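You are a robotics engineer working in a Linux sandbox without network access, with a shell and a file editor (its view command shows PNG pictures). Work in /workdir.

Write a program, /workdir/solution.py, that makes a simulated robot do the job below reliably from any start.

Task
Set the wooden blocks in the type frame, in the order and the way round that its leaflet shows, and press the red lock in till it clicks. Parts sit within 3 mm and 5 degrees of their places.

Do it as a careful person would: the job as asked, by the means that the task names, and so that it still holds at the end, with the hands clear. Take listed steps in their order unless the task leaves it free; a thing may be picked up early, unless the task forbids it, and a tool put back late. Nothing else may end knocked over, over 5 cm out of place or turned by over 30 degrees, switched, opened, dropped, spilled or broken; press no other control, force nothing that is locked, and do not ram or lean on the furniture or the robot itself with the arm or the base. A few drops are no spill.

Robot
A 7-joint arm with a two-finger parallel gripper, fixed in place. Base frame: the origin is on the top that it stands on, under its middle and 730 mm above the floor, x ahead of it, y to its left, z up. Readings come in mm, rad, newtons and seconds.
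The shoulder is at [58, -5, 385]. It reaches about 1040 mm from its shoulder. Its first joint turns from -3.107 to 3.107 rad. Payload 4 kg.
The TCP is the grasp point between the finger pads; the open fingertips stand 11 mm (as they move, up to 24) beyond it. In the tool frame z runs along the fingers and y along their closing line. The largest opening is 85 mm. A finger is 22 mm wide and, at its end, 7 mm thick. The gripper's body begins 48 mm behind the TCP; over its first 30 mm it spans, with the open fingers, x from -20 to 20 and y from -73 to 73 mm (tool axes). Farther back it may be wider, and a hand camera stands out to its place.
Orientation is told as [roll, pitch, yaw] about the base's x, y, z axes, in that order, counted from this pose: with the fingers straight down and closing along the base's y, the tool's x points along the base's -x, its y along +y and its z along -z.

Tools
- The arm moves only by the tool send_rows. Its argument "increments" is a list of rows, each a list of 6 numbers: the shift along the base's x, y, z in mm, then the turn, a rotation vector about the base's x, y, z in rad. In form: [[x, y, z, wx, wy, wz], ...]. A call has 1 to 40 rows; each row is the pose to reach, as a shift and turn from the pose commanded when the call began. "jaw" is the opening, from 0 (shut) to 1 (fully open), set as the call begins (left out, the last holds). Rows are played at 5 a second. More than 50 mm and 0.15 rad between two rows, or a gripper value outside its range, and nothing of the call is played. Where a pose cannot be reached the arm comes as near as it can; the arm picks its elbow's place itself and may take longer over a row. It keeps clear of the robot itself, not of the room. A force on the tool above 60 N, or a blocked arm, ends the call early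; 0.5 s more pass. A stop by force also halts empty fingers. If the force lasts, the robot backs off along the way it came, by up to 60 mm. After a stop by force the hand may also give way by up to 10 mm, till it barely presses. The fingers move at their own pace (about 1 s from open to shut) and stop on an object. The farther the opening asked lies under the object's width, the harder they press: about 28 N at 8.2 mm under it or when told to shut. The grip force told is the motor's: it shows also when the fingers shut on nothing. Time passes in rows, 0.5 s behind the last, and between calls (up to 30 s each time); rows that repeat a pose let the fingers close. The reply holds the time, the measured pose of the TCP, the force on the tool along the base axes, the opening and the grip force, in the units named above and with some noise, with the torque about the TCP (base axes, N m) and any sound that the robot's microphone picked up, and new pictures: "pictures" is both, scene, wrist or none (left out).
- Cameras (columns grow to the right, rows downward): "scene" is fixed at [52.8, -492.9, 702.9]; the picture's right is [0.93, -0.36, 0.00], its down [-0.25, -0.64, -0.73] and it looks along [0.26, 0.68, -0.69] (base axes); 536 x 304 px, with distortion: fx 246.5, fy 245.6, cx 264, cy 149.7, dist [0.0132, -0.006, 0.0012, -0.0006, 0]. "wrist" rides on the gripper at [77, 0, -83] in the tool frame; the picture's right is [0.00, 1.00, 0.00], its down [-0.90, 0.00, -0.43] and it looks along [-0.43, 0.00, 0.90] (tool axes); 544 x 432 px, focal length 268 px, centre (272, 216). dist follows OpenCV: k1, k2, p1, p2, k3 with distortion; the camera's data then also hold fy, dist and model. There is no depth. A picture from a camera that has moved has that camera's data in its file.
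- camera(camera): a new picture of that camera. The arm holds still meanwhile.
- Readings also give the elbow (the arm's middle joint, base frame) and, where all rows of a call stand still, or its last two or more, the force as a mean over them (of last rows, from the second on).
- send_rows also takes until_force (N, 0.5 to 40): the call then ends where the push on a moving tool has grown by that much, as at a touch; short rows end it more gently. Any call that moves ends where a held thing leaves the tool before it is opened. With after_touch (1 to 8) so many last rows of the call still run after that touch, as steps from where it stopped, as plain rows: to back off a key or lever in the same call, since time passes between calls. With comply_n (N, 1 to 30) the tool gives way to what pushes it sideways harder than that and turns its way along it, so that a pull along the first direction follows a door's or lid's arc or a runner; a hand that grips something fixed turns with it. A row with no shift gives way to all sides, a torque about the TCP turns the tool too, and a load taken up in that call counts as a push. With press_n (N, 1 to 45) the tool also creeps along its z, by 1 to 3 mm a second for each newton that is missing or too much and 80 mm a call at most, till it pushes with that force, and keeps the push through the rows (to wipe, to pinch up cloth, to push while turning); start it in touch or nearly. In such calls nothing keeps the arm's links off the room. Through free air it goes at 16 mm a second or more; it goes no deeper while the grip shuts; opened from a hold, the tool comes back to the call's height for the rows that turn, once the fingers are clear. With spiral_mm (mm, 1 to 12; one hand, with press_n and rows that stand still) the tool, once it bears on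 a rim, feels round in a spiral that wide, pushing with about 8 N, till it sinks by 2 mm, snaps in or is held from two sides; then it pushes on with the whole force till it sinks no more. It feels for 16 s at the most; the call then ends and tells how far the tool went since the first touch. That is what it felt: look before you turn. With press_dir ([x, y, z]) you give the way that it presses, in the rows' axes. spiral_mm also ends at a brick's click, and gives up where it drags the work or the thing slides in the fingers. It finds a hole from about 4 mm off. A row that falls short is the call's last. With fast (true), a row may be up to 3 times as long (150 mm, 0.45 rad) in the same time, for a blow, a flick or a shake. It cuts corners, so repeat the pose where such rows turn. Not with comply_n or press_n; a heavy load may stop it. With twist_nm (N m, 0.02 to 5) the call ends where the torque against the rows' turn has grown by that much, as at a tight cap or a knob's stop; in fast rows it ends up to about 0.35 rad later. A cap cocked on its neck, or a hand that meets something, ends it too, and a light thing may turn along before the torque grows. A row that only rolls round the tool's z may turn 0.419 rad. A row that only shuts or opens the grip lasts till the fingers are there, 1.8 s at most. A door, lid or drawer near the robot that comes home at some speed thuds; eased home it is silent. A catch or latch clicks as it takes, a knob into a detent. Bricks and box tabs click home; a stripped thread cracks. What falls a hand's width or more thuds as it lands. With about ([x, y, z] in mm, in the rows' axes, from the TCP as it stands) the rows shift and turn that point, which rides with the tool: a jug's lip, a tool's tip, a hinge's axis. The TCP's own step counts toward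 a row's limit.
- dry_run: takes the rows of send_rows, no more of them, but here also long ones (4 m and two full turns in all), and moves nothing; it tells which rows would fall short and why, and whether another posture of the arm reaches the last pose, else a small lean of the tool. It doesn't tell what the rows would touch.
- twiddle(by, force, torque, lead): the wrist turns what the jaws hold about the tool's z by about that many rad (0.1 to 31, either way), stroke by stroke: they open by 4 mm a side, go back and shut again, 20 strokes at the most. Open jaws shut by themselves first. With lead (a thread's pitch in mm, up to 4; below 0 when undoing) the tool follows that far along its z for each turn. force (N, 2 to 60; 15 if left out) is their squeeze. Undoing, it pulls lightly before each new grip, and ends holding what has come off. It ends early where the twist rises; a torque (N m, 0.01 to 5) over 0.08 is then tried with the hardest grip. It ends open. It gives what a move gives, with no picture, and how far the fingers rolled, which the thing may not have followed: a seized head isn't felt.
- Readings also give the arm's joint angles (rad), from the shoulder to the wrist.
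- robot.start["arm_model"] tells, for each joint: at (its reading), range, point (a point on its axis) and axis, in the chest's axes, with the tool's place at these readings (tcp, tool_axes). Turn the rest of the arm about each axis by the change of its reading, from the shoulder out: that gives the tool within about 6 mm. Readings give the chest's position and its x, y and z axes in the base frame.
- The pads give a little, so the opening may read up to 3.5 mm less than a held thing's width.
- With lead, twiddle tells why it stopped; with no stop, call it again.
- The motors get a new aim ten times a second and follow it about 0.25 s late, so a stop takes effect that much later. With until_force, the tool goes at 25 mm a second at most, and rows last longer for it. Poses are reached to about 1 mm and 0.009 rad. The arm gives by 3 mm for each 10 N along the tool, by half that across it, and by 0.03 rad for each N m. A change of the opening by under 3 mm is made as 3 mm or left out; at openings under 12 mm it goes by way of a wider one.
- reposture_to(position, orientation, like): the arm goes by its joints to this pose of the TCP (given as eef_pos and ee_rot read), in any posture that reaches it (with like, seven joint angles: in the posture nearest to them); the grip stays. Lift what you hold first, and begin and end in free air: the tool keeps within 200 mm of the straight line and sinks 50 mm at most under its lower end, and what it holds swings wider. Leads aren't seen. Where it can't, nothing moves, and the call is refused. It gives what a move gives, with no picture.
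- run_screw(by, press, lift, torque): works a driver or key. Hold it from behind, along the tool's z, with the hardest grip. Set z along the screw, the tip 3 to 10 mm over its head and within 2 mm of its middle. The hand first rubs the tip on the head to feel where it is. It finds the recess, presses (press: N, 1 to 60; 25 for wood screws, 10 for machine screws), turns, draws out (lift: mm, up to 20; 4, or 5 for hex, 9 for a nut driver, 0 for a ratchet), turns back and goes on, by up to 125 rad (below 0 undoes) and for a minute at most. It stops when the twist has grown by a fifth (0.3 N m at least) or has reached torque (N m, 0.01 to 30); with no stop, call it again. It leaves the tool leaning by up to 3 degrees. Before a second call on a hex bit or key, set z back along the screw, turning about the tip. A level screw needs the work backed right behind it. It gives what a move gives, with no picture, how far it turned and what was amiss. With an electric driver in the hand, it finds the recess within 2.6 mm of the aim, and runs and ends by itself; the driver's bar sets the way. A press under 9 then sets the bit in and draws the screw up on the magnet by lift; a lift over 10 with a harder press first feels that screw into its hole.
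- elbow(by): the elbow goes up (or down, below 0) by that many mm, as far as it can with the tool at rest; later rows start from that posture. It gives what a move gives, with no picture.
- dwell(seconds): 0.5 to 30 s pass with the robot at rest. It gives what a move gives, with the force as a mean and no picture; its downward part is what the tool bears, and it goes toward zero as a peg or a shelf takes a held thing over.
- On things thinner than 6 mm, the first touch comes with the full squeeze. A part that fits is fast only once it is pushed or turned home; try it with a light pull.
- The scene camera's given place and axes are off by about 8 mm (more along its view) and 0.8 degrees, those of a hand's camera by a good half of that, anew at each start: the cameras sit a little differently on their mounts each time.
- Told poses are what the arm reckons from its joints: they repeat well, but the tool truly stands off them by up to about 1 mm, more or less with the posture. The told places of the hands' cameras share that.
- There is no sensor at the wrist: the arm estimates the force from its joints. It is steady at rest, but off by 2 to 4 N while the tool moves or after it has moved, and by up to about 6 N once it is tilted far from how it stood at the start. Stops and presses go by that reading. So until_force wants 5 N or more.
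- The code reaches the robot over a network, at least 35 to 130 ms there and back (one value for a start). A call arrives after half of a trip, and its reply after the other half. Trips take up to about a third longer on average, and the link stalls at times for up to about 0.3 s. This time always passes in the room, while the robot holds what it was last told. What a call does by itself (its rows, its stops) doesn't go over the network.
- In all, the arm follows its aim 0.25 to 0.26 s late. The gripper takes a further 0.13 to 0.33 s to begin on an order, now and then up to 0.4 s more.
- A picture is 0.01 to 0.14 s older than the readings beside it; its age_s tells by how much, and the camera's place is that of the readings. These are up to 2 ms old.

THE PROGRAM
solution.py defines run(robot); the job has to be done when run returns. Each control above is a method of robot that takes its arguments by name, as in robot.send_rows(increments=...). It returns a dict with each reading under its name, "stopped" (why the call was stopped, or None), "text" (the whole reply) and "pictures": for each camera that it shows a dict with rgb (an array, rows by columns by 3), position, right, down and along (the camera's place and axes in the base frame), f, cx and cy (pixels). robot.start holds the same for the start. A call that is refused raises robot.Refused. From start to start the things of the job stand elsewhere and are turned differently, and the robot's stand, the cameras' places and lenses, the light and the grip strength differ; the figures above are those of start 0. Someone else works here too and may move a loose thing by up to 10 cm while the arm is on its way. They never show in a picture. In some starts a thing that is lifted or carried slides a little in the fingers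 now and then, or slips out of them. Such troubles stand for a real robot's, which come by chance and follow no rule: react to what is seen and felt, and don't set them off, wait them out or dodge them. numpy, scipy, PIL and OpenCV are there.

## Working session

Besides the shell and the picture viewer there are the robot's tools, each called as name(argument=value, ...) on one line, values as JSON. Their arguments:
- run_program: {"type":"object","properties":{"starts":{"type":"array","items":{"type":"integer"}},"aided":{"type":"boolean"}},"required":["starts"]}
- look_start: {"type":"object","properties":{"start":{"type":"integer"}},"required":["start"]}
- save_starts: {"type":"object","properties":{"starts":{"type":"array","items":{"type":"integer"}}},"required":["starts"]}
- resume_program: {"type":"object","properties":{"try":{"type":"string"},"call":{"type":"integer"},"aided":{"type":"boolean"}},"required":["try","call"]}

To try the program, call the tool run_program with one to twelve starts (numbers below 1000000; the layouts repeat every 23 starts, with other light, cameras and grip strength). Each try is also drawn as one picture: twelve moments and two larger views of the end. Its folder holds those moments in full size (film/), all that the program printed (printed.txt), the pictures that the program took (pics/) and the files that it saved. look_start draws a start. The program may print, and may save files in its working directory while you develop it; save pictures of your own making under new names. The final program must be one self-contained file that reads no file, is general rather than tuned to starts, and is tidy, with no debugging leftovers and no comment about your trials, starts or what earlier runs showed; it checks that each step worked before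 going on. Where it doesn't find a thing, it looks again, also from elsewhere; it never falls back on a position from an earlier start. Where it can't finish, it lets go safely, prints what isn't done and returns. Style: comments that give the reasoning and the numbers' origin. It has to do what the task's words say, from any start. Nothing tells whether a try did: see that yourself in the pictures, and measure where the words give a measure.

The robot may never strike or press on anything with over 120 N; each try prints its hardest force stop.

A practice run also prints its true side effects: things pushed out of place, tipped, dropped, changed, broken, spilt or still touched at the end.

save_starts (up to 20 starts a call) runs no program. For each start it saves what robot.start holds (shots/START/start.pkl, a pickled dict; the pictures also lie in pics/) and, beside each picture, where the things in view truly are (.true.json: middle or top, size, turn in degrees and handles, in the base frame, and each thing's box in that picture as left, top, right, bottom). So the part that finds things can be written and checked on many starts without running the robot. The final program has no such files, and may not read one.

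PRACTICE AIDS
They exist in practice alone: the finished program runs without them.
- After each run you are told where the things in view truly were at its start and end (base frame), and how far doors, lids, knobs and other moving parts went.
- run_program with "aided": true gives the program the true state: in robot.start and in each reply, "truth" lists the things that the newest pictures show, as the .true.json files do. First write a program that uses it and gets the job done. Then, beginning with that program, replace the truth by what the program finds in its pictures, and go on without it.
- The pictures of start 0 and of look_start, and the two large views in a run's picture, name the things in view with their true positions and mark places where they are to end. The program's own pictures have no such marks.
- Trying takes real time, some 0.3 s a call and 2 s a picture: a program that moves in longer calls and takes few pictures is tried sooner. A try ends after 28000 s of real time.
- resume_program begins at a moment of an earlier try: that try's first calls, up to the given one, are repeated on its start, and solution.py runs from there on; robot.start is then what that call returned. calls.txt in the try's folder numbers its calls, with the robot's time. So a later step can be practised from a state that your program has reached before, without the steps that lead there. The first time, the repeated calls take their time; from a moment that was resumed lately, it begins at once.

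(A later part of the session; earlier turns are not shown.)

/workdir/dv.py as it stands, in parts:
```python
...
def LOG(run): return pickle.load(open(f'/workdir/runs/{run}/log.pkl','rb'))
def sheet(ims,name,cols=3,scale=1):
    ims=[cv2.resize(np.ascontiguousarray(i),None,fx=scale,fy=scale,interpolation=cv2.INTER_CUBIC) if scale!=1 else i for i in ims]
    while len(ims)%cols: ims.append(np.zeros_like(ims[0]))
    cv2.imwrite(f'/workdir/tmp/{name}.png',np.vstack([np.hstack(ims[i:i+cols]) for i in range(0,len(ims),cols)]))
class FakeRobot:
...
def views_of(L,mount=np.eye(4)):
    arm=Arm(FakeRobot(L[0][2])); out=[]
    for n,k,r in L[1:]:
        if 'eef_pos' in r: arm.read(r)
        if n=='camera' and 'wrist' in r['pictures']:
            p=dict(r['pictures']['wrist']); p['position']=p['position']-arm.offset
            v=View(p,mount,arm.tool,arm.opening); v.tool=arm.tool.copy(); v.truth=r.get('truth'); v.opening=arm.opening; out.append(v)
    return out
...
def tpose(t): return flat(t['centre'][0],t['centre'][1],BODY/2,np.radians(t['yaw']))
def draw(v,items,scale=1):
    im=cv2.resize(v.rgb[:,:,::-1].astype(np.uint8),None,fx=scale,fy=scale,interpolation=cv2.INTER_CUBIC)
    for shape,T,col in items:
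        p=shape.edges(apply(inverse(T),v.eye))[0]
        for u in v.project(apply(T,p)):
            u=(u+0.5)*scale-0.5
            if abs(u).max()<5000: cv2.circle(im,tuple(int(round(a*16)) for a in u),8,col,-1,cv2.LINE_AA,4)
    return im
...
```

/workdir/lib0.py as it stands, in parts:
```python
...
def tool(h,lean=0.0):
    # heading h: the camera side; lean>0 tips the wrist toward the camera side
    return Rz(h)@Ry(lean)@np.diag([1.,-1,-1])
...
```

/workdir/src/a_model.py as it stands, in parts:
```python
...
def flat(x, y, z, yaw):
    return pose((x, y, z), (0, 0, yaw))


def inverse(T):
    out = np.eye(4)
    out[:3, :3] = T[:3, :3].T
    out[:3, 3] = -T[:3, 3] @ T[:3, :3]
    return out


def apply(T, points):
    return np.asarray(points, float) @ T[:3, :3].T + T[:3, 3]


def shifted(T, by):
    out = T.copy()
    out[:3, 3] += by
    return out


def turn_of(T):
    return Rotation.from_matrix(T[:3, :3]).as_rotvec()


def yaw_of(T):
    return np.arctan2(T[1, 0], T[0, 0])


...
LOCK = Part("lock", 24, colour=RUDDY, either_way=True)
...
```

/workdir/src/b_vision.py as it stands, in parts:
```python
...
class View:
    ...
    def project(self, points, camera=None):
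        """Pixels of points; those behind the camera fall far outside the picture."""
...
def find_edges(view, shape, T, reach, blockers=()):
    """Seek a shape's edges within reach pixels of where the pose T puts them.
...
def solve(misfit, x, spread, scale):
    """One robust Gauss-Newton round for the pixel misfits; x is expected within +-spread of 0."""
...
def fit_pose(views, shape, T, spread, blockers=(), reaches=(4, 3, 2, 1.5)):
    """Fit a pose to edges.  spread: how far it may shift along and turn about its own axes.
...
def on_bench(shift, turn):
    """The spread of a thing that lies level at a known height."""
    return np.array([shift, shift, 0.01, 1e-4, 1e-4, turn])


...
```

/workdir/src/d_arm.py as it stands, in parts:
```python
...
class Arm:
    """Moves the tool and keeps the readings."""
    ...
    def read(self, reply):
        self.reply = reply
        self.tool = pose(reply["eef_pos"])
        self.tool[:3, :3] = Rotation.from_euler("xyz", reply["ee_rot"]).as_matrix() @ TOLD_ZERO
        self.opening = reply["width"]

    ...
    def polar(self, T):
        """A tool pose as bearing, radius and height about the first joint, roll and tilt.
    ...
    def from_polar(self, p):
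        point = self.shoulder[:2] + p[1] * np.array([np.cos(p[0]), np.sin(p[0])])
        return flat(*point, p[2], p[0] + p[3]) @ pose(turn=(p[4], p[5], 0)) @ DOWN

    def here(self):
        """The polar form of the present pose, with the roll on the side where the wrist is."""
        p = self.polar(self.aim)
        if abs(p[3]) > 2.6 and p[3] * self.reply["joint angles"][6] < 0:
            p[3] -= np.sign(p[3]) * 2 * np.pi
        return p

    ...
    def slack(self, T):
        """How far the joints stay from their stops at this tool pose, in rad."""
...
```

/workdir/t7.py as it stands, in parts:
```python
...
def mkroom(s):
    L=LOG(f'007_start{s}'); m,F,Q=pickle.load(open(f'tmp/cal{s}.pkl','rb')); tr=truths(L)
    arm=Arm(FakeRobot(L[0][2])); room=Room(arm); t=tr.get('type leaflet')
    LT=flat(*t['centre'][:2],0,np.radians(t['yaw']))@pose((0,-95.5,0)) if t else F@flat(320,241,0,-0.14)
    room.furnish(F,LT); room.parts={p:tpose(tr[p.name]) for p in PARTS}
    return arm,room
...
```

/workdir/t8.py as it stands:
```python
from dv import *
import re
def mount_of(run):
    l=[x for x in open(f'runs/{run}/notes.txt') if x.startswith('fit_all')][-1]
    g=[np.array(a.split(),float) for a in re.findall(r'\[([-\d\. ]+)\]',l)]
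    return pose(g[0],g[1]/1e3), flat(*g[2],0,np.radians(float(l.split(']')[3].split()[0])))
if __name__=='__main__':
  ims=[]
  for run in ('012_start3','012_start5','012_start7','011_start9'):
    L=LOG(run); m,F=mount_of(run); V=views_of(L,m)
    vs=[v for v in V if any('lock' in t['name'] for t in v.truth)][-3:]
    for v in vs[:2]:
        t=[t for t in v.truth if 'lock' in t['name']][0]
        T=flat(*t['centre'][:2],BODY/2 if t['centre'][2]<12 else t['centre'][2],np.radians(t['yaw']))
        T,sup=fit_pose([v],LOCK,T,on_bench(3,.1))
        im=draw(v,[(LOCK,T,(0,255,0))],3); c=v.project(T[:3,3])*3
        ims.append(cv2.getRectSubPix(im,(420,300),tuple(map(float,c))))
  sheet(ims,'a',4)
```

View /workdir/start0/pics/000_scene.png

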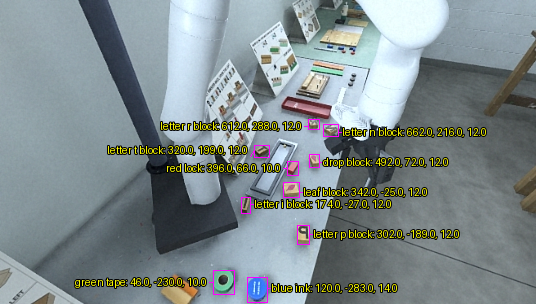

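```bash
cd /workdir; export OMP_NUM_THREADS=1 OPENBLAS_NUM_THREADS=1; cat > t9.py <<'E'
from t8 import *
ims=[]
for run,idx in (('012_start3',(115,119,125)),('011_start9',(123,129,136))):
    L=LOG(run)
    for i in idx:
        print(run,i,L[i][0],[ (t['name'],t['centre'],t['yaw'],t.get('size')) for t in L[i][2].get('truth',[]) if 'lock' in t['name']])
        ims.append(L[i][2]['pictures']['wrist']['rgb'][:,:,::-1])
sheet(ims,'a',3)
E
python3 t9.py
```

```text
012_start3 115 camera [('drop block', [456.0, 315.0, 20.0], -180.0, [27.0, 50.0, 23.0]), ('letter t block', [427.0, 315.0, 20.0], -180.0, [31.0, 50.0, 23.0]), ('letter n block', [391.0, 315.0, 20.0], 0.0, [40.0, 50.0, 23.0]), ('letter i block', [362.0, 315.0, 20.0], 0.0, [19.0, 50.0, 23.0]), ('letter r block', [334.0, 315.0, 20.0], -180.0, [37.0, 50.0, 23.0]), ('letter p block', [298.0, 315.0, 20.0], -180.0, [34.0, 50.0, 23.0]), ('leaf block', [258.0, 315.0, 20.0], 180.0, [44.0, 50.0, 23.0]), ('red lock', [282.0, 404.0, 10.0], 67.0, [24.0, 50.0, 21.0])]
012_start3 119 camera [('drop block', [456.0, 315.0, 20.0], -180.0, [27.0, 50.0, 23.0]), ('letter t block', [427.0, 315.0, 20.0], -180.0, [31.0, 50.0, 23.0]), ('letter n block', [391.0, 315.0, 20.0], 0.0, [40.0, 50.0, 23.0]), ('letter i block', [362.0, 315.0, 20.0], 0.0, [19.0, 50.0, 23.0]), ('letter r block', [334.0, 315.0, 20.0], -180.0, [37.0, 50.0, 23.0]), ('letter p block', [298.0, 315.0, 20.0], -180.0, [34.0, 50.0, 23.0]), ('leaf block', [258.0, 315.0, 20.0], 180.0, [44.0, 50.0, 23.0]), ('red lock', [282.0, 404.0, 10.0], 67.0, [24.0, 50.0, 21.0])]
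012_start3 125 camera [('drop block', [456.0, 315.0, 20.0], -180.0, [27.0, 50.0, 23.0]), ('letter t block', [427.0, 315.0, 20.0], -180.0, [31.0, 50.0, 23.0]), ('letter n block', [391.0, 315.0, 20.0], 0.0, [40.0, 50.0, 23.0]), ('letter i block', [362.0, 315.0, 20.0], 0.0, [19.0, 50.0, 23.0]), ('letter r block', [334.0, 315.0, 20.0], -180.0, [37.0, 50.0, 23.0]), ('letter p block', [298.0, 315.0, 20.0], -180.0, [34.0, 50.0, 23.0]), ('leaf block', [258.0, 315.0, 20.0], 180.0, [44.0, 50.0, 23.0]), ('red lock', [222.0, 315.0, 55.0], 0.0, [24.0, 50.0, 21.0])]
011_start9 123 camera [('drop block', [455.0, 315.0, 20.0], 180.0, [27.0, 50.0, 23.0]), ('letter t block', [426.0, 315.0, 20.0], 180.0, [31.0, 50.0, 23.0]), ('letter n block', [391.0, 315.0, 20.0], 180.0, [40.0, 50.0, 23.0]), ('letter i block', [361.0, 315.0, 20.0], 0.0, [19.0, 50.0, 23.0]), ('letter r block', [333.0, 315.0, 20.0], 180.0, [37.0, 50.0, 23.0]), ('letter p block', [297.0, 315.0, 20.0], 180.0, [34.0, 50.0, 23.0]), ('leaf block', [256.0, 315.0, 20.0], 180.0, [44.0, 50.0, 23.0]), ('red lock', [197.0, 461.0, 10.0], -84.0, [24.0, 50.0, 21.0])]
011_start9 129 camera [('drop block', [455.0, 315.0, 20.0], 180.0, [27.0, 50.0, 23.0]), ('letter t block', [426.0, 315.0, 20.0], 180.0, [31.0, 50.0, 23.0]), ('letter n block', [391.0, 315.0, 20.0], 180.0, [40.0, 50.0, 23.0]), ('letter i block', [361.0, 315.0, 20.0], 0.0, [19.0, 50.0, 23.0]), ('letter r block', [333.0, 315.0, 20.0], 180.0, [37.0, 50.0, 23.0]), ('letter p block', [297.0, 315.0, 20.0], 180.0, [34.0, 50.0, 23.0]), ('leaf block', [256.0, 315.0, 20.0], 180.0, [44.0, 50.0, 23.0]), ('red lock', [219.0, 315.0, 52.0], 180.0, [24.0, 50.0, 21.0])]
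011_start9 136 camera [('drop block', [455.0, 315.0, 20.0], 180.0, [27.0, 50.0, 23.0]), ('letter t block', [426.0, 315.0, 20.0], 180.0, [31.0, 50.0, 23.0]), ('letter n block', [391.0, 315.0, 20.0], 180.0, [40.0, 50.0, 23.0]), ('letter i block', [361.0, 315.0, 20.0], 0.0, [19.0, 50.0, 23.0]), ('letter r block', [333.0, 315.0, 20.0], 180.0, [37.0, 50.0, 23.0]), ('letter p block', [297.0, 315.0, 20.0], 180.0, [34.0, 50.0, 23.0]), ('leaf block', [257.0, 315.0, 20.0], 180.0, [44.0, 50.0, 23.0]), ('red lock', [223.0, 315.0, 18.0], 180.0, [24.0, 50.0, 21.0])]
```

View /workdir/tmp/a.png

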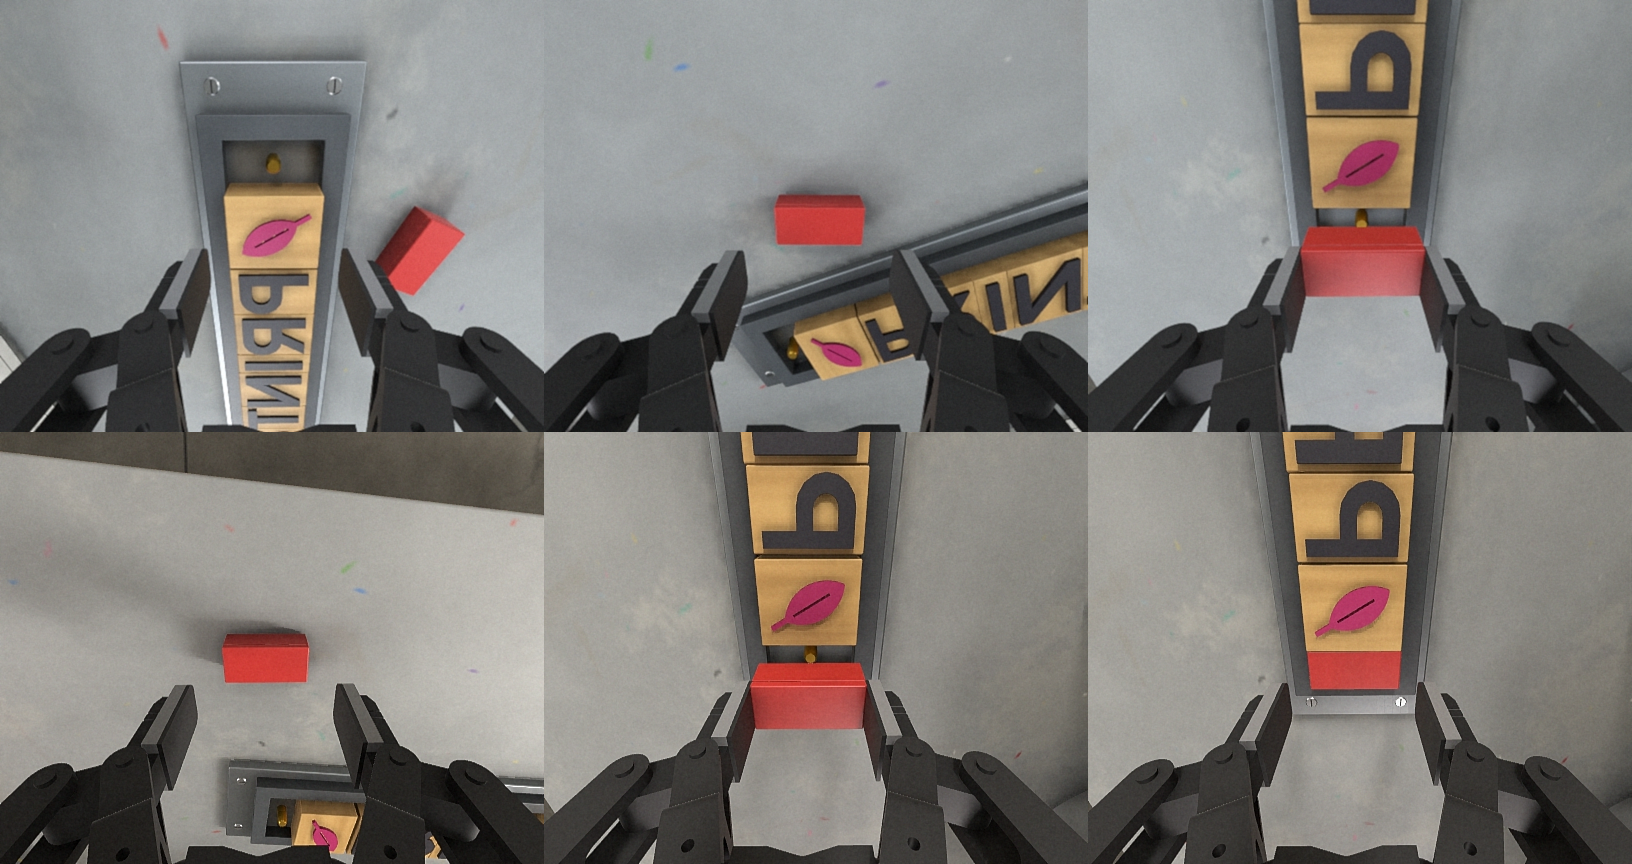

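```bash
cd /workdir; export OMP_NUM_THREADS=1 OPENBLAS_NUM_THREADS=1; cat > t9.py <<'E'
from t8 import *
ims=[]
def view_at(L,i,m):
    n=len([j for j in range(i+1) if L[j][0]=='camera' and 'wrist' in L[j][2]['pictures']])
    return views_of(L[:i+1],m)[n-1]
if __name__=='__main__':
  for run,idx in (('012_start3',(115,119,125)),('011_start9',(123,129,136))):
    L=LOG(run); m,F=mount_of(run)
    for i in idx:
        v=view_at(L,i,m); t=[t for t in v.truth if t['name']=='red lock'][0]
        z={10:10.5,18:18.5}.get(int(t['centre'][2]),t['centre'][2])
        T=flat(*t['centre'][:2],z,np.radians(t['yaw']))
        T,sup=fit_pose([v],LOCK,T,on_bench(3,.1),reaches=(6,4,3,2,1.5)); print(run,i,sup,T[:3,3],t['centre'])
        im=draw(v,[(LOCK,T,(0,255,0))],4); c=v.project(T[:3,3])*4
        ims.append(cv2.getRectSubPix(im,(560,420),tuple(map(float,c))))
  sheet(ims,'a',3)
E
python3 t9.py
```

```text
012_start3 115 0.6785714285714286 [282.27 404.6   10.5 ] [282.0, 404.0, 10.0]
012_start3 119 0.935064935064935 [281.35 404.46  10.5 ] [282.0, 404.0, 10.0]
012_start3 125 0.8888888888888888 [221.21 315.33  55.  ] [222.0, 315.0, 55.0]
011_start9 123 0.961038961038961 [196.11 461.39  10.5 ] [197.0, 461.0, 10.0]
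011_start9 129 0.7555555555555555 [218.93 315.24  52.  ] [219.0, 315.0, 52.0]
011_start9 136 0.7012987012987013 [223.49 314.92  18.5 ] [223.0, 315.0, 18.0]
```

View /workdir/tmp/a.png

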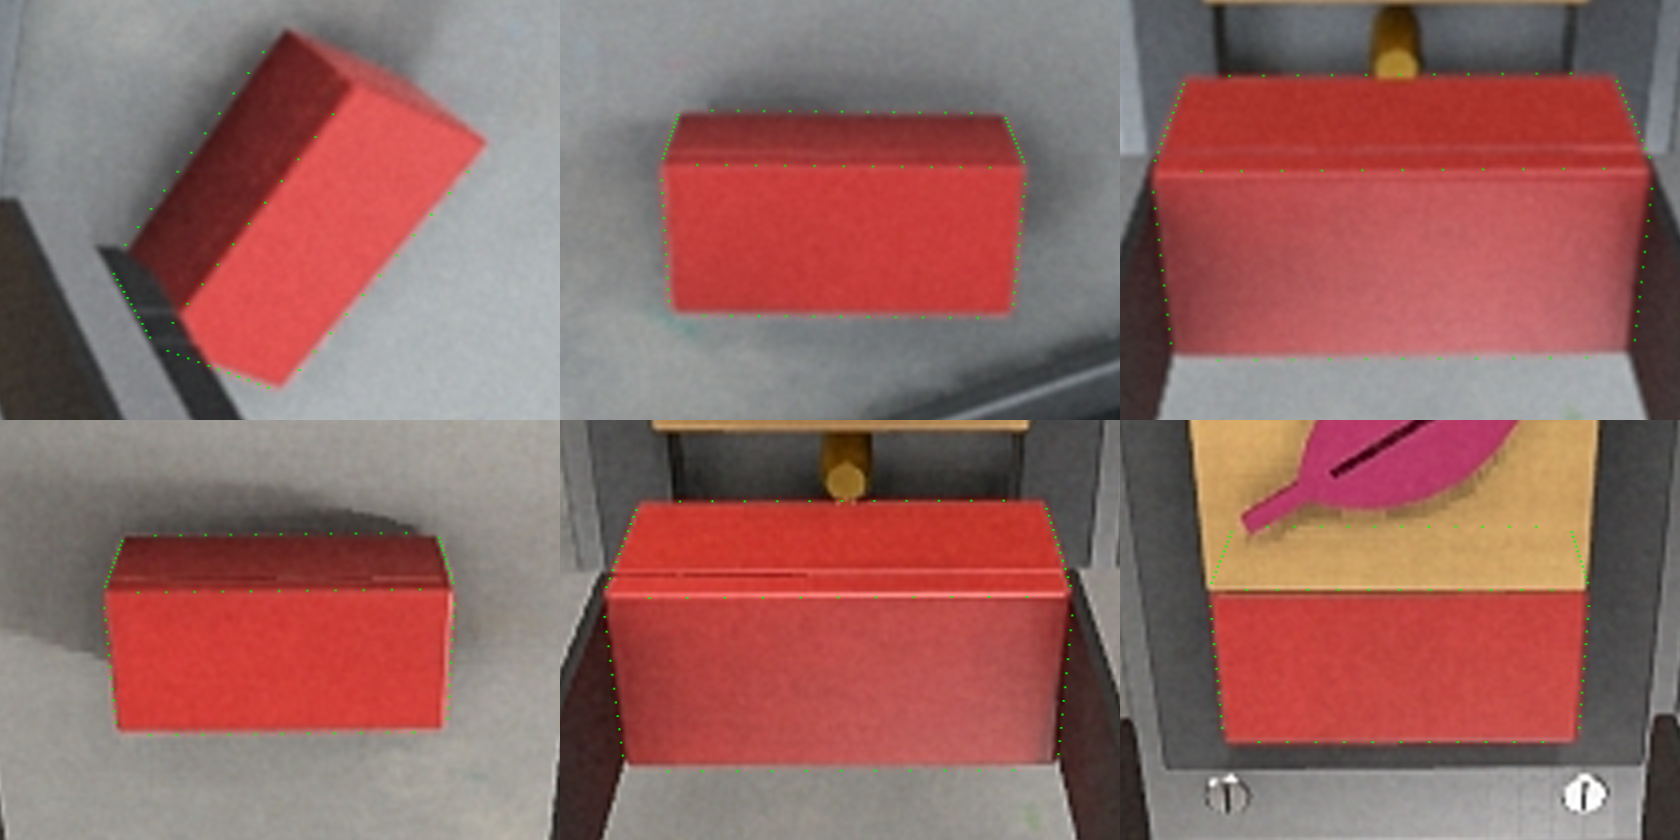

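```bash
cd /workdir; export OMP_NUM_THREADS=1 OPENBLAS_NUM_THREADS=1; cat > t10.py <<'E'
from t9 import *
def fitdims(v,part,T):
    x=np.zeros(6)
    h0=part.half.copy()
    for reach in (3,2,1.5):
        p,uv,n,cnt=find_edges(v,part,T@flat(x[0],x[1],0,x[2]),reach)
        keep=np.sum(np.abs(np.abs(p)-h0)<1e-6,axis=1)>=2
        p,uv,n=p[keep],uv[keep],n[keep]
        def mis(x):
            q=p-(np.abs(np.abs(p)-h0)<1e-6)*np.sign(p)*np.array([x[3],x[4],x[5]])
            return np.sum((v.project(apply(T@flat(x[0],x[1],0,x[2]),q))-uv)*n,1)
        x,r=solve(mis,x,np.array([3,3,.1,2,2,.3]),reach/4)
    return x,np.std(r),len(r)
for run in ('012_start3','012_start5','012_start7','011_start9'):
    L=LOG(run); m,F=mount_of(run)
    for v in views_of(L,m):
        for t in v.truth:
            nm=NAMES.get(t['name'])
            if nm and t['centre'][2]<13 and abs(t.get('tilt',0))<1:
                T=tpose(t); part=BY[nm]
                c=v.project(T[:3,3])
                if np.linalg.norm(T[:3,3]-v.eye)<190 and abs(c[0]-272)<40 and 150<c[1]<260:
                    T,s=fit_pose([v],part,T,on_bench(3,.1))
                    if s>0.6: print(run,nm,'%.2f'%s,*fitdims(v,part,T))
E
python3 t10.py | sort -k2,2
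```

```text
011_start9 I 0.96 [ 0.08 -0.07  0.    0.17  0.21  0.1 ] 0.2826253326849293 77
012_start3 I 0.98 [-0.01 -0.04 -0.    0.12  0.09  0.17] 0.3512775367678931 77
012_start5 I 0.97 [0.14 0.06 0.   0.07 0.12 0.33] 0.2873196169363264 77
012_start7 I 1.00 [-0.06  0.    0.    0.14  0.05  0.01] 0.36851984721865333 77
011_start9 N 0.99 [-0.61  0.04  0.    0.43  0.27  0.13] 0.4153537737839 77
012_start3 N 0.89 [ 0.71 -0.01  0.    0.51  0.12  0.12] 0.47671470137526395 77
012_start5 N 0.95 [-0.13 -0.02  0.   -0.24 -0.04  0.07] 0.4799971203516779 77
012_start7 N 0.96 [-0.51 -0.02 -0.    0.47  0.02  0.04] 0.36393836288078035 77
011_start9 P 0.96 [ 0.35 -0.05 -0.    0.36  0.17  0.01] 0.40282412438520526 77
012_start3 P 0.78 [-0.34  0.03  0.    0.56 -0.03  0.16] 0.416313870587078 77
012_start5 P 0.96 [ 0.14  0.03 -0.   -0.01  0.09  0.07] 0.3659510723271078 77
012_start7 P 0.92 [ 0.05 -0.    0.   -0.08  0.15  0.15] 0.43593627223634435 73
012_start7 P 0.96 [ 0.03  0.01 -0.    0.1   0.1   0.02] 0.330659015987434 77
011_start9 R 0.97 [ 0.2  -0.   -0.01  0.03  0.06  0.2 ] 0.34700677459077767 77
012_start3 R 0.92 [-0.54  0.01 -0.01  0.5  -0.01  0.15] 0.3477036480218136 77
012_start5 R 0.94 [ 0.07  0.03 -0.01  0.09  0.09  0.01] 0.4171718177141273 77
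012_start5 R 0.95 [ 0.05 -0.   -0.   -0.1   0.06  0.13] 0.4307546350247873 77
012_start7 R 0.96 [ 0.09 -0.01  0.   -0.07  0.12  0.11] 0.36148764099604613 77
011_start9 T 0.96 [ 0.1  -0.14 -0.    0.1   0.25  0.22] 0.2671292718739713 77
012_start3 T 0.97 [ 0.03 -0.05  0.    0.1   0.04  0.14] 0.3611923986225726 77
012_start5 T 0.97 [ 0.01 -0.05 -0.    0.12 -0.07  0.13] 0.3607594983928885 77
012_start7 T 0.98 [ 0.04 -0.01  0.    0.04  0.06  0.19] 0.3067357332046783 77
011_start9 drop 0.98 [0.11 0.03 0.   0.19 0.24 0.07] 0.30642173754479834 77
012_start3 drop 0.99 [-0.11  0.11 -0.    0.12  0.1   0.14] 0.32062169065455887 77
012_start5 drop 0.95 [ 0.01 -0.01 -0.   -0.04  0.13  0.15] 0.3888981147262387 77
012_start5 drop 1.00 [-0.05  0.04 -0.   -0.01  0.16  0.22] 0.3106378965139429 77
012_start7 drop 1.00 [-0.05  0.04  0.    0.07  0.09  0.16] 0.2686600388547873 77
011_start9 leaf 0.92 [ 0.07  0.21 -0.    0.11  0.24  0.15] 0.1979803612009485 77
011_start9 leaf 0.95 [0.04 0.03 0.   0.05 0.11 0.08] 0.2372524966753205 77
012_start3 leaf 0.97 [ 0.09  0.06 -0.    0.02  0.06  0.1 ] 0.24209313629040957 77
012_start5 leaf 0.94 [ 0.07  0.04  0.   -0.02 -0.03  0.16] 0.33082736944185775 77
012_start5 leaf 0.97 [ 0.13  0.09 -0.    0.01  0.08  0.12] 0.30571069856964345 77
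012_start7 leaf 0.90 [ 0.05  0.09  0.    0.   -0.01  0.14] 0.32591976537575895 77
012_start7 leaf 0.99 [ 0.11  0.05 -0.    0.09  0.04  0.06] 0.15914042962458327 77
011_start9 lock 0.92 [-0.21 -0.1  -0.    0.32  0.23  0.18] 0.2597441062810959 77
012_start3 lock 0.84 [0.19 0.06 0.   0.38 0.3  0.25] 0.2596202161948211 77
012_start3 lock 0.94 [ 0.17 -0.03  0.01  0.33  0.22  0.2 ] 0.2630676376369899 77
012_start5 lock 0.91 [ 0.15 -0.    0.01  0.33  0.24  0.16] 0.35758818410106186 77
012_start7 lock 0.90 [ 0.09 -0.12  0.    0.39  0.16  0.19] 0.34568743276387437 77
```

```bash
cd /workdir; grep -n -B12 -A8 "left the tool" runs/012_start0/notes.txt | cut -c1-220; grep -h -A1 "in hand" runs/012_start*/notes.txt runs/011_start9/notes.txt | grep -v '^--' | paste - - | cut -c1-150
```

```text
97-fit N 0.93 [299.59  65.54  18.5 ] 44.46 0.0
98-   in row N [-0.12 -1.99  0.  ]
99-TAKE I axis 1 cost 7.8 64 [ 4.15  0.   20.24]
100-   #54 t=117 11 {'jaw': 0.75} [175.6, -31.6, 72.7] F [1.2, -0.9, 4.0] w 64.1 
101-   #55 camera
102-fit I 0.95 [173.98 -28.09  10.5 ] 148.08 0.0
103-fit drop 0.69 [253.73  21.66  16.9 ] 42.58 1.57
104-   in row drop [ 1.22 -0.98 -1.6 ]
105-   #56 t=118 1  [178.4, -30.7, 56.1] F [-1.1, 0.9, 4.1] w 64.1 
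106-   #57 t=121 9 {'until_force': 8} [178.0, -30.7, 30.1] F [1.4, -1.0, 4.6] w 64.1 
107-   #58 t=122 1 {'jaw': 0.47} [178.1, -30.8, 30.4] F [1.3, -1.2, 5.2] w 49.9 
108-   #59 t=123 4  [178.7, -31.6, 72.7] F [0.1, 2.4, 2.4] w 49.9 
109:   #60 t=125 14  [255.9, -70.2, 72.5] F [-1.2, -1.5, 3.8] w 40.0 ['stopped in row 8: the held thing left the tool; the commanded pose is now the measured one']
110-LOST I
111-   #61 t=127 4 {'jaw': 1.0} [291.3, -80.8, 170.5] F [-1.1, -0.7, 2.4] w 85.3 
112-   #62 camera
113-fit leaf 1.00 [340.61 -24.84  10.5 ] -105.78 0.0
114-fit P 1.00 [ 299.77 -189.64   10.5 ] -26.88 0.0
115-fit drop 0.99 [253.24  21.    18.5 ] 44.48 0.0
116-   in row drop [ 0.4  -1.11  0.  ]
117-   #63 t=131 8 {'jaw': 1.0} [404.5, 31.5, 290.0] F [-0.9, -1.3, 1.9] w 85.3 
in hand 0.99 [-0.72  1.19  0.08] [ -0.21 -10.67   0.8 ]	   tight 0.97 [-0.71  1.2  -0.  ] [-0.03 -0.05  0.05]
in hand 0.96 [-0.89 -0.06 -0.16] [-1.31 -1.15 -1.07]	   tight 0.96 [-0.73 -0.05 -0.  ] [-0.06 -0.01 -0.05]
in hand 0.95 [ 0.47  0.05 -0.02] [  1.39 -11.02  -2.  ]	   tight 0.95 [ 0.31  0.06 -0.  ] [ 0.05 -0.22 -0.08]
in hand 1.00 [ 0.5  -0.41 -0.07] [ 0.68 16.32 -0.36]	   tight 0.99 [ 0.57 -0.46  0.  ] [0.03 0.09 0.  ]
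in hand 0.83 [-0.98 -0.23  0.13] [-2.14 -3.84 -1.68]	   tight 0.81 [-1.06 -0.27  0.  ] [-0.08 -0.02 -0.07]
in hand 0.92 [-0.78  0.27 -0.03] [ -1.32 -10.54  -1.44]	   tight 0.98 [-0.85  0.26 -0.  ] [-0.05 -0.18 -0.07]
in hand 0.81 [ 0.1  -0.46  0.25] [ -0.03 -29.96   0.01]	   tight 0.83 [ 0.06 -0.46 -0.  ] [-0.01 -0.05  0.01]
in hand 0.83 [ 0.65 -0.54 -0.06] [0.02 9.62 0.84]	   tight 0.80 [ 0.61 -0.55 -0.  ] [0.   0.01 0.04]
in hand 0.85 [ 0.59 -0.53  0.13] [ -0.75 -18.42   1.05]	   tight 0.78 [ 0.65 -0.55  0.  ] [-0.02 -0.05  0.02]
in hand 0.78 [-0.33  0.33  0.59] [ 0.36 30.91 -0.44]	   tight 0.81 [-0.55  0.36  0.  ] [ 0.03 -0.03  0.04]
in hand 1.00 [-0.42  0.34  0.54] [ 0.73 -6.61  1.16]	   tight 0.91 [-0.81  0.13  0.  ] [ 0.04 -0.04  0.06]
in hand 0.91 [ 0.21 -0.8  -1.4 ] [-3.14 -2.05 -0.04]	   tight 0.85 [ 0.19  0.11 -0.01] [-0.05  0.01  0.03]
in hand 1.00 [-0.56  0.19 -0.33] [ -0.22 -29.98  -0.2 ]	   tight 0.94 [-0.48  0.17  0.  ] [ 0.01 -0.08 -0.01]
in hand 0.95 [-0.28  0.36 -0.48] [ -1.   -34.01  -0.62]	   tight 0.90 [-0.09  0.34 -0.  ] [-0.04 -0.06 -0.02]
in hand 0.92 [-0.29 -0.11  0.28] [-0.09  2.68 -0.33]	   tight 0.95 [-0.09 -0.1   0.01] [-0.01  0.03 -0.01]
in hand 0.94 [-1.08  0.03 -0.15] [ -0.45 -22.    -0.3 ]	   tight 0.94 [-1.14 -0.03 -0.  ] [-0.01 -0.06 -0.01]
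in hand 0.30 [-0.24 -0.25  1.68] [  0.18 -11.71   0.03]	   tight 0.28 [-0.24 -0.66  0.  ] [ 0.07 -0.02 -0.02]
in hand 0.93 [-0.11  0.13  0.58] [ 1.07 -4.39  1.18]	   tight 0.91 [-0.49  0.08  0.01] [ 0.06 -0.08  0.06]
in hand 0.89 [0.01 0.57 0.26] [ 0.36 -7.59 -0.5 ]	   tight 0.90 [-0.22  0.55  0.01] [ 0.03 -0.12 -0.01]
in hand 0.80 [ 0.12  0.16 -0.43] [ -2.44 -12.71  -0.25]	   tight 0.71 [-0.02  0.45 -0.  ] [-0.04 -0.06 -0.06]
in hand 0.93 [0.12 0.25 0.42] [  1.31 -13.7    0.87]	   tight 0.90 [-0.12  0.22  0.  ] [ 0.06 -0.07  0.06]
in hand 1.00 [-0.67  0.47 -1.03] [ 0.77 23.24  0.84]	   tight 0.67 [ 0.37  0.2  -0.  ] [0.03 0.05 0.03]
in hand 0.93 [-0.77  0.86 -0.97] [ -0.52 -14.15  -0.56]	   tight 0.95 [-0.21  0.71 -0.  ] [-0.   -0.01 -0.02]
in hand 0.97 [-0.41 -0.08 -0.13] [ 0.16 30.76 -1.14]	   tight 0.92 [-0.22 -0.03  0.  ] [-0.01  0.11 -0.02]
in hand 0.93 [ 0.48 -0.27  0.51] [ 0.01 -0.34  0.11]	   tight 0.88 [ 0.78 -0.32  0.01] [ 0.01 -0.04  0.01]
in hand 0.93 [-1.04  0.63 -1.23] [  0.93 -17.24   0.88]	   tight 0.78 [-0.63  0.83 -0.  ] [ 0.03 -0.05  0.03]
in hand 0.90 [-0.06  0.4   0.46] [-0.2  -1.89 -0.28]	   tight 0.87 [-0.32  0.34  0.  ] [-0.01 -0.04 -0.01]
in hand 0.92 [-0.48 -0.19  0.14] [-4.53  4.39  1.24]	   tight 0.88 [-0.5  -0.28  0.01] [-0.24  0.04  0.1 ]
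in hand 0.95 [0.1  0.45 0.47] [ 0.48 -4.42  0.3 ]	   tight 0.90 [-0.21  0.39  0.  ] [ 0.02 -0.07  0.03]
in hand 0.83 [-0.7  -0.93  0.06] [  1.72 -13.83  -0.19]	   tight 0.82 [-0.71 -0.98  0.  ] [ 0.07 -0.06 -0.07]
in hand 0.93 [0.7  0.04 0.54] [  0.18 -19.76   0.35]	   tight 0.90 [ 0.24 -0.11  0.  ] [ 0.01 -0.12  0.01]
in hand 1.00 [ 1.56 -0.85 -1.19] [ 0.43 36.23 -0.68]	   tight 0.80 [ 0.92 -0.9  -0.  ] [ 0.    0.05 -0.01]
in hand 0.95 [-0.68  0.4  -1.38] [ -0.35 -24.29  -0.51]	   tight 0.78 [ 0.23  0.51 -0.01] [0.   0.02 0.  ]
in hand 0.97 [-0.52 -0.2  -0.32] [ -0.87 -22.72  -0.42]	   tight 0.96 [-0.45 -0.19  0.  ] [-0.08 -0.05 -0.08]
in hand 0.99 [ 0.91  0.3  -0.6 ] [ 0.11 -1.25 -0.63]	   tight 0.99 [ 0.52  0.29 -0.01] [ 0.02  0.01 -0.03]
in hand 0.96 [-0.95  0.49 -1.18] [ -0.19 -14.51  -0.43]	   tight 0.93 [-0.35  0.45 -0.01] [0.   0.03 0.01]
in hand 0.93 [-0.2   0.03 -0.39] [-0.75  5.36 -0.85]	   tight 0.89 [ 0.11  0.12 -0.  ] [-0.02  0.06 -0.03]
in hand 0.93 [-0.12 -0.13 -0.57] [ 1.32 -0.74  1.17]	   tight 0.92 [ 0.16 -0.09 -0.  ] [0.06 0.08 0.08]
in hand 0.87 [ 0.01 -0.27 -0.47] [ 0.93 11.75 -1.19]	   tight 0.89 [-0.22 -0.25 -0.01] [ 0.02  0.07 -0.01]
in hand 0.92 [ 0.26 -0.1  -0.75] [ 1.2   9.33 -1.66]	   tight 0.79 [-0.52 -0.27 -0.  ] [ 0.03 -0.07 -0.01]
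in hand 1.00 [-0.91  0.24 -1.02] [-0.74 12.87 -1.23]	   tight 0.76 [-0.65  0.22 -0.  ] [-0.02 -0.01 -0.05]
```

```bash
cd /workdir; export OMP_NUM_THREADS=1 OPENBLAS_NUM_THREADS=1; grep -n -B14 -A14 "in hand 0.30" runs/012_start5/notes.txt | cut -c1-200
```

```text
144-fit N 0.95 [334.5  102.08  18.5 ] 45.21 0.0
145-   in row N [-0.86 -0.09 -0.  ]
146-fit I 0.96 [355.98 122.84  18.5 ] 46.09 0.0
147-   in row I [-0.65 -0.64 -0.  ]
148-TAKE R axis 0 cost -1.2 51 [ 0.    0.   18.98]
149-   #80 t=153 13 {'jaw': 0.6} [582.4, 106.1, 71.0] F [-1.2, 1.9, 1.7] w 50.8 
150-   #81 camera
151-fit R 0.95 [581.32 105.46  10.5 ] -135.08 0.0
152-   #82 t=154 1  [580.9, 105.2, 53.9] F [0.1, 1.2, 2.7] w 50.8 
153-   #83 t=156 9 {'until_force': 8} [581.6, 105.4, 29.8] F [1.1, 0.9, 0.2] w 50.8 
154-   #84 t=157 1 {'jaw': 0.32} [581.4, 105.4, 29.8] F [-0.1, 2.2, -1.1] w 36.8 
155-   #85 t=159 4  [581.2, 105.9, 72.6] F [1.3, 0.4, -2.4] w 36.8 
156-   #86 t=164 25  [597.5, 111.3, 72.0] F [-0.4, 0.8, -0.3] w 36.8 
157-   #87 camera
158:in hand 0.30 [-0.24 -0.25  1.68] [  0.18 -11.71   0.03]
159-   tight 0.28 [-0.24 -0.66  0.  ] [ 0.07 -0.02 -0.02]
160-   #88 t=166 4  [596.7, 111.9, 35.2] F [1.5, 0.3, 2.5] w 36.8 
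161-   #89 t=167 6 {'until_force': 6} [596.8, 111.6, 34.3] F [0.3, -0.1, 0.8] w 36.8 ["stopped in row 5: the force on the tool changed by as much as was asked; the commanded pose now lies on the row's
162-   #90 t=169 1 {'jaw': 0.6} [596.7, 111.7, 34.2] F [0.8, 0.2, 0.4] w 50.8 
163-   #91 t=170 2  [596.9, 111.9, 72.2] F [1.0, 1.2, 0.6] w 50.8 
164-TAKE R axis 1 cost 0.3 64 [ 0.    0.   22.37]
165-   #92 t=173 13 {'jaw': 0.75} [597.2, 110.9, 74.3] F [0.4, 2.5, -0.7] w 64.0 
166-   #93 camera
167-fit R 0.94 [595.74 112.18  10.5 ] 45.47 0.0
168-   #94 t=174 1  [595.3, 111.9, 58.4] F [0.7, 1.8, 3.1] w 64.0 
169-   #95 t=176 9 {'until_force': 8} [596.2, 112.1, 32.2] F [1.0, 0.2, 1.1] w 64.0 
170-   #96 t=177 1 {'jaw': 0.47} [596.0, 112.4, 32.6] F [0.7, 0.4, 1.6] w 50.0 
171-   #97 t=179 4  [596.3, 112.0, 74.3] F [0.8, 1.0, 0.1] w 50.0 
172-   #98 t=181 8  [377.4, 146.1, 74.3] F [2.2, 0.7, -0.4] w 50.0 
```

```bash
cd /workdir; export OMP_NUM_THREADS=1 OPENBLAS_NUM_THREADS=1; cat > t10.py <<'E'
from t9 import *
run='012_start5'; L=LOG(run); m,F=mount_of(run)
v0=view_at(L,81,m); v=view_at(L,87,m)
for i in (81,84,85,86,87,89,90,93):
    print(i,[(t['centre'],t['yaw'],t.get('tilt')) for t in L[i][2].get('truth',[]) if t['name']=='letter r block'])
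R=BY['R']; T0=flat(581.3,105.5,10.5,np.radians(-135.08))
arm=Arm(FakeRobot(L[0][2])); arm.read(L[84][2]); G=inverse(arm.tool)@T0
T=v.tool@G
ims=[draw(v,[(R,T,(0,255,0))],3)[400:1100,400:1250]]
T2,s=fit_pose([v],R,shifted(T,-4.5*Z),(3,3,3,.05,.1,.05),reaches=(6,4,3,2,1.5)); print(s,(inverse(v.tool)@T2)[:3,3],G[:3,3],turn_of(inverse(v.tool@G)@T2))
ims.append(draw(v,[(R,T2,(0,255,0))],3)[400:1100,400:1250])
sheet(ims,'a',2)
E
python3 t10.py
```

```text
81 [([582.0, 105.0, 12.0], -136.0, 0)]
84 [([582.0, 104.0, 12.0], -135.0, 0)]
85 [([582.0, 105.0, 55.0], -135.0, 0)]
86 [([597.0, 111.0, 50.0], 45.0, 1)]
87 [([597.0, 111.0, 49.0], 45.0, 1)]
89 [([596.0, 112.0, 12.0], 45.0, 1)]
90 [([596.0, 112.0, 12.0], 45.0, 0)]
93 [([596.0, 112.0, 12.0], 45.0, 0)]
0.8135593220338984 [-0.29 -0.12 24.9 ] [-0.24  0.06 19.3 ] [-0.04  0.    0.  ]
```

View /workdir/tmp/a.png

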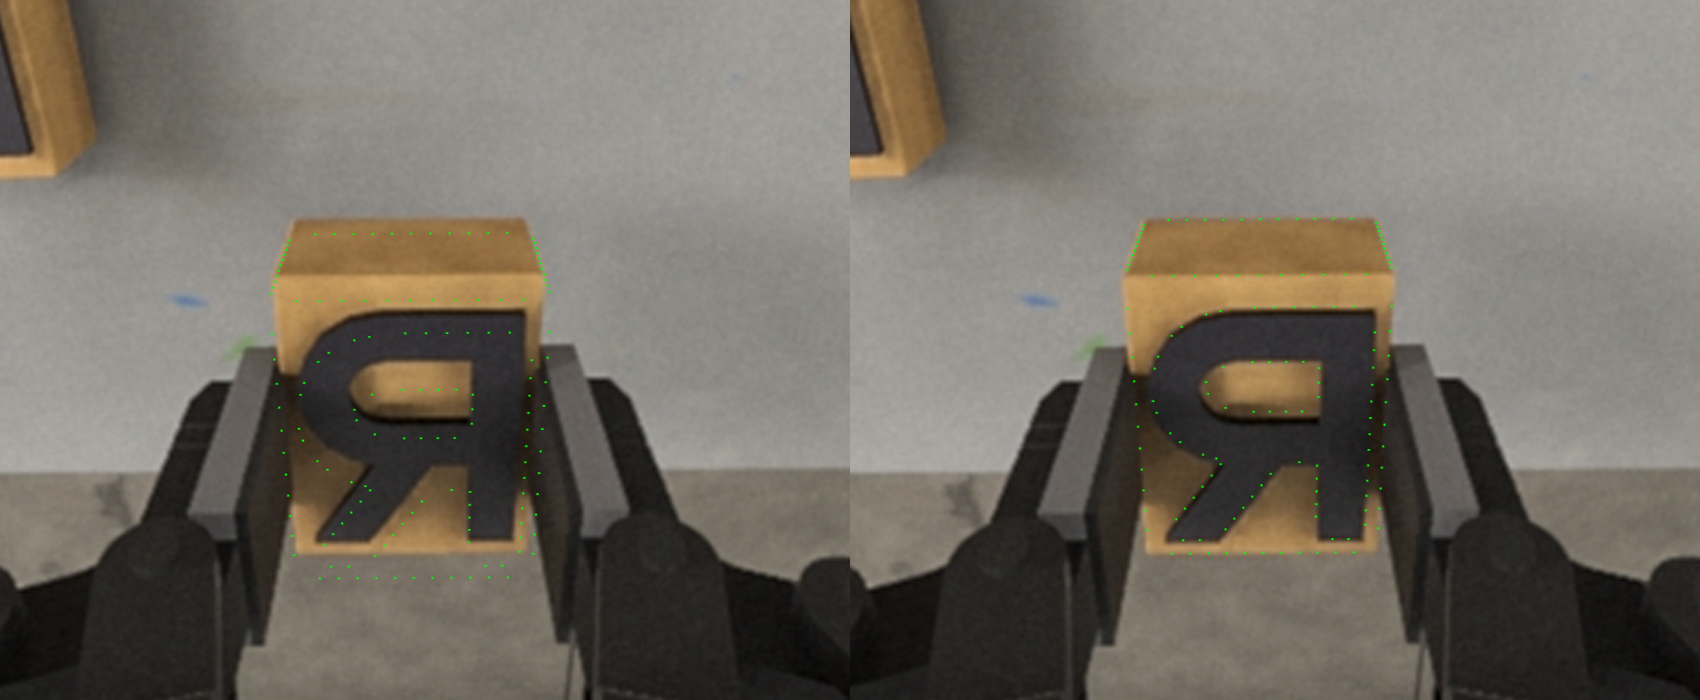

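```bash
cd /workdir; export OMP_NUM_THREADS=1 OPENBLAS_NUM_THREADS=1; cat runs/012_start1/notes.txt runs/012_start10/notes.txt | cut -c1-200; cat > t10.py <<'E'
from t9 import *
from t7 import mkroom
for s in range(12):
    arm,room=mkroom(s); F=room.frame; p=arm.polar(F)
    print(s,'frame',F[:2,3],'yaw %.0f'%np.degrees(yaw_of(F)),'bearing %.2f r %.0f'%(p[0],p[1]),'start',arm.here(),'base in frame',apply(inverse(F),(0,0,0))[:2],'leaflet',apply(inverse(F),room.leaflet[:3,3])[:2])
for z in (75,170,230,290,330):
    print(z,[(r,round(float(arm.slack(arm.from_polar([1,r,z,0,0,0]))),2),round(float(arm.slack(arm.from_polar([0,r,z,0,0,0]))),2)) for r in range(150,800,60)])
E
python3 t10.py
```

```text
   #1 t=1 2  [485.4, 308.6, 289.5] F [0.7, 0.1, 1.9] w 85.3 
   #2 t=6 7 {'jaw': 1.0} [480.6, 286.6, 290.2] F [0.1, -1.5, -0.6] w 85.3 
   #3 camera
   #1 t=1 3  [269.0, 420.9, 289.8] F [-1.1, -1.1, 2.0] w 85.2 
0 frame [334.68 102.43] yaw 45 bearing 0.36 r 293 start [ -0.61 390.26 298.8   -2.54  -0.    -0.  ] base in frame [-310.4   161.71] leaflet [110.29 148.45]
1 frame [335.18 102.68] yaw 45 bearing 0.36 r 294 start [  0.63 525.43 326.5    2.51   0.     0.  ] base in frame [-309.55  164.53] leaflet [ 87.58 242.34]
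2 frame [ 359.3  -214.23] yaw -0 bearing -0.62 r 368 start [ -1.37 487.45 278.6   -1.77  -0.     0.  ] base in frame [-360.41  212.36] leaflet [ 65.06 189.31]
3 frame [340.4  315.46] yaw -180 bearing 0.84 r 422 start [  1.58 456.94 328.7    1.56   0.     0.  ] base in frame [340.95 314.86] leaflet [-104.92  204.51]
4 frame [371.03  67.29] yaw 45 bearing 0.21 r 318 start [  0.47 489.05 349.1    2.67   0.     0.  ] base in frame [-309.77  215.02] leaflet [ 95.41 163.17]
5 frame [370.96 139.05] yaw 45 bearing 0.42 r 341 start [  0.99 403.27 278.4    2.16   0.     0.  ] base in frame [-360.24  164.85] leaflet [104.7  253.16]
6 frame [264.65 309.73] yaw 90 bearing 0.99 r 371 start [  0.97 495.52 288.     2.17   0.     0.  ] base in frame [-311.23  262.87] leaflet [320. 241.]
7 frame [406.03 102.79] yaw 45 bearing 0.29 r 361 start [ -0.56 497.71 351.2   -2.58   0.     0.  ] base in frame [-359.78  214.45] leaflet [25.13 65.2 ]
8 frame [339.58 315.54] yaw -180 bearing 0.85 r 422 start [  0.52 476.75 273.1    2.62  -0.     0.  ] base in frame [340.52 314.53] leaflet [-125.87  185.42]
9 frame [339.52 314.89] yaw 180 bearing 0.84 r 421 start [  0.96 506.68 308.     2.18   0.     0.  ] base in frame [339.29 315.14] leaflet [-120.6   188.83]
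10 frame [371.76  68.25] yaw 45 bearing 0.21 r 319 start [  1.11 404.37 313.6    2.03   0.     0.  ] base in frame [-312.56  212.53] leaflet [ 84.4  185.91]
11 frame [407.53 102.51] yaw 45 bearing 0.29 r 362 start [ -0.03 483.39 306.1   -3.1    0.     0.  ] base in frame [-359.55  217.52] leaflet [ 99.9  199.39]
75 [(150, -0.32, -0.32), (210, -0.11, -0.11), (270, 0.09, 0.09), (330, 0.28, 0.28), (390, 0.33, 0.47), (450, 0.39, 0.68), (510, 0.46, 0.9), (570, 0.55, 1.08), (630, 0.66, 0.8), (690, 0.41, 0.41), (750, -0.3, -0.3)]
170 [(150, -0.22, -0.22), (210, -0.13, -0.04), (270, -0.06, 0.14), (330, 0.02, 0.32), (390, 0.1, 0.51), (450, 0.19, 0.71), (510, 0.29, 0.93), (570, 0.4, 1.05), (630, 0.53, 0.76), (690, 0.36, 0.36), (750, -0.3, -0.3)]
230 [(150, -0.49, -0.09), (210, -0.36, 0.06), (270, -0.24, 0.22), (330, -0.13, 0.39), (390, -0.02, 0.57), (450, 0.08, 0.77), (510, 0.2, 0.99), (570, 0.32, 0.96), (630, 0.46, 0.69), (690, 0.26, 0.26), (750, -0.3, -0.3)]
290 [(150, -0.68, 0.06), (210, -0.52, 0.18), (270, -0.37, 0.32), (330, -0.25, 0.49), (390, -0.12, 0.66), (450, -0.0, 0.86), (510, 0.12, 0.93), (570, 0.26, 0.81), (630, 0.42, 0.59), (690, 0.08, 0.08), (750, -0.3, -0.3)]
330 [(150, -0.76, 0.17), (210, -0.59, 0.28), (270, -0.44, 0.41), (330, -0.31, 0.56), (390, -0.18, 0.74), (450, -0.05, 0.91), (510, 0.08, 0.82), (570, 0.23, 0.71), (630, 0.4, 0.49), (690, -0.3, -0.3), (750, -0.3, -0.3)]
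```

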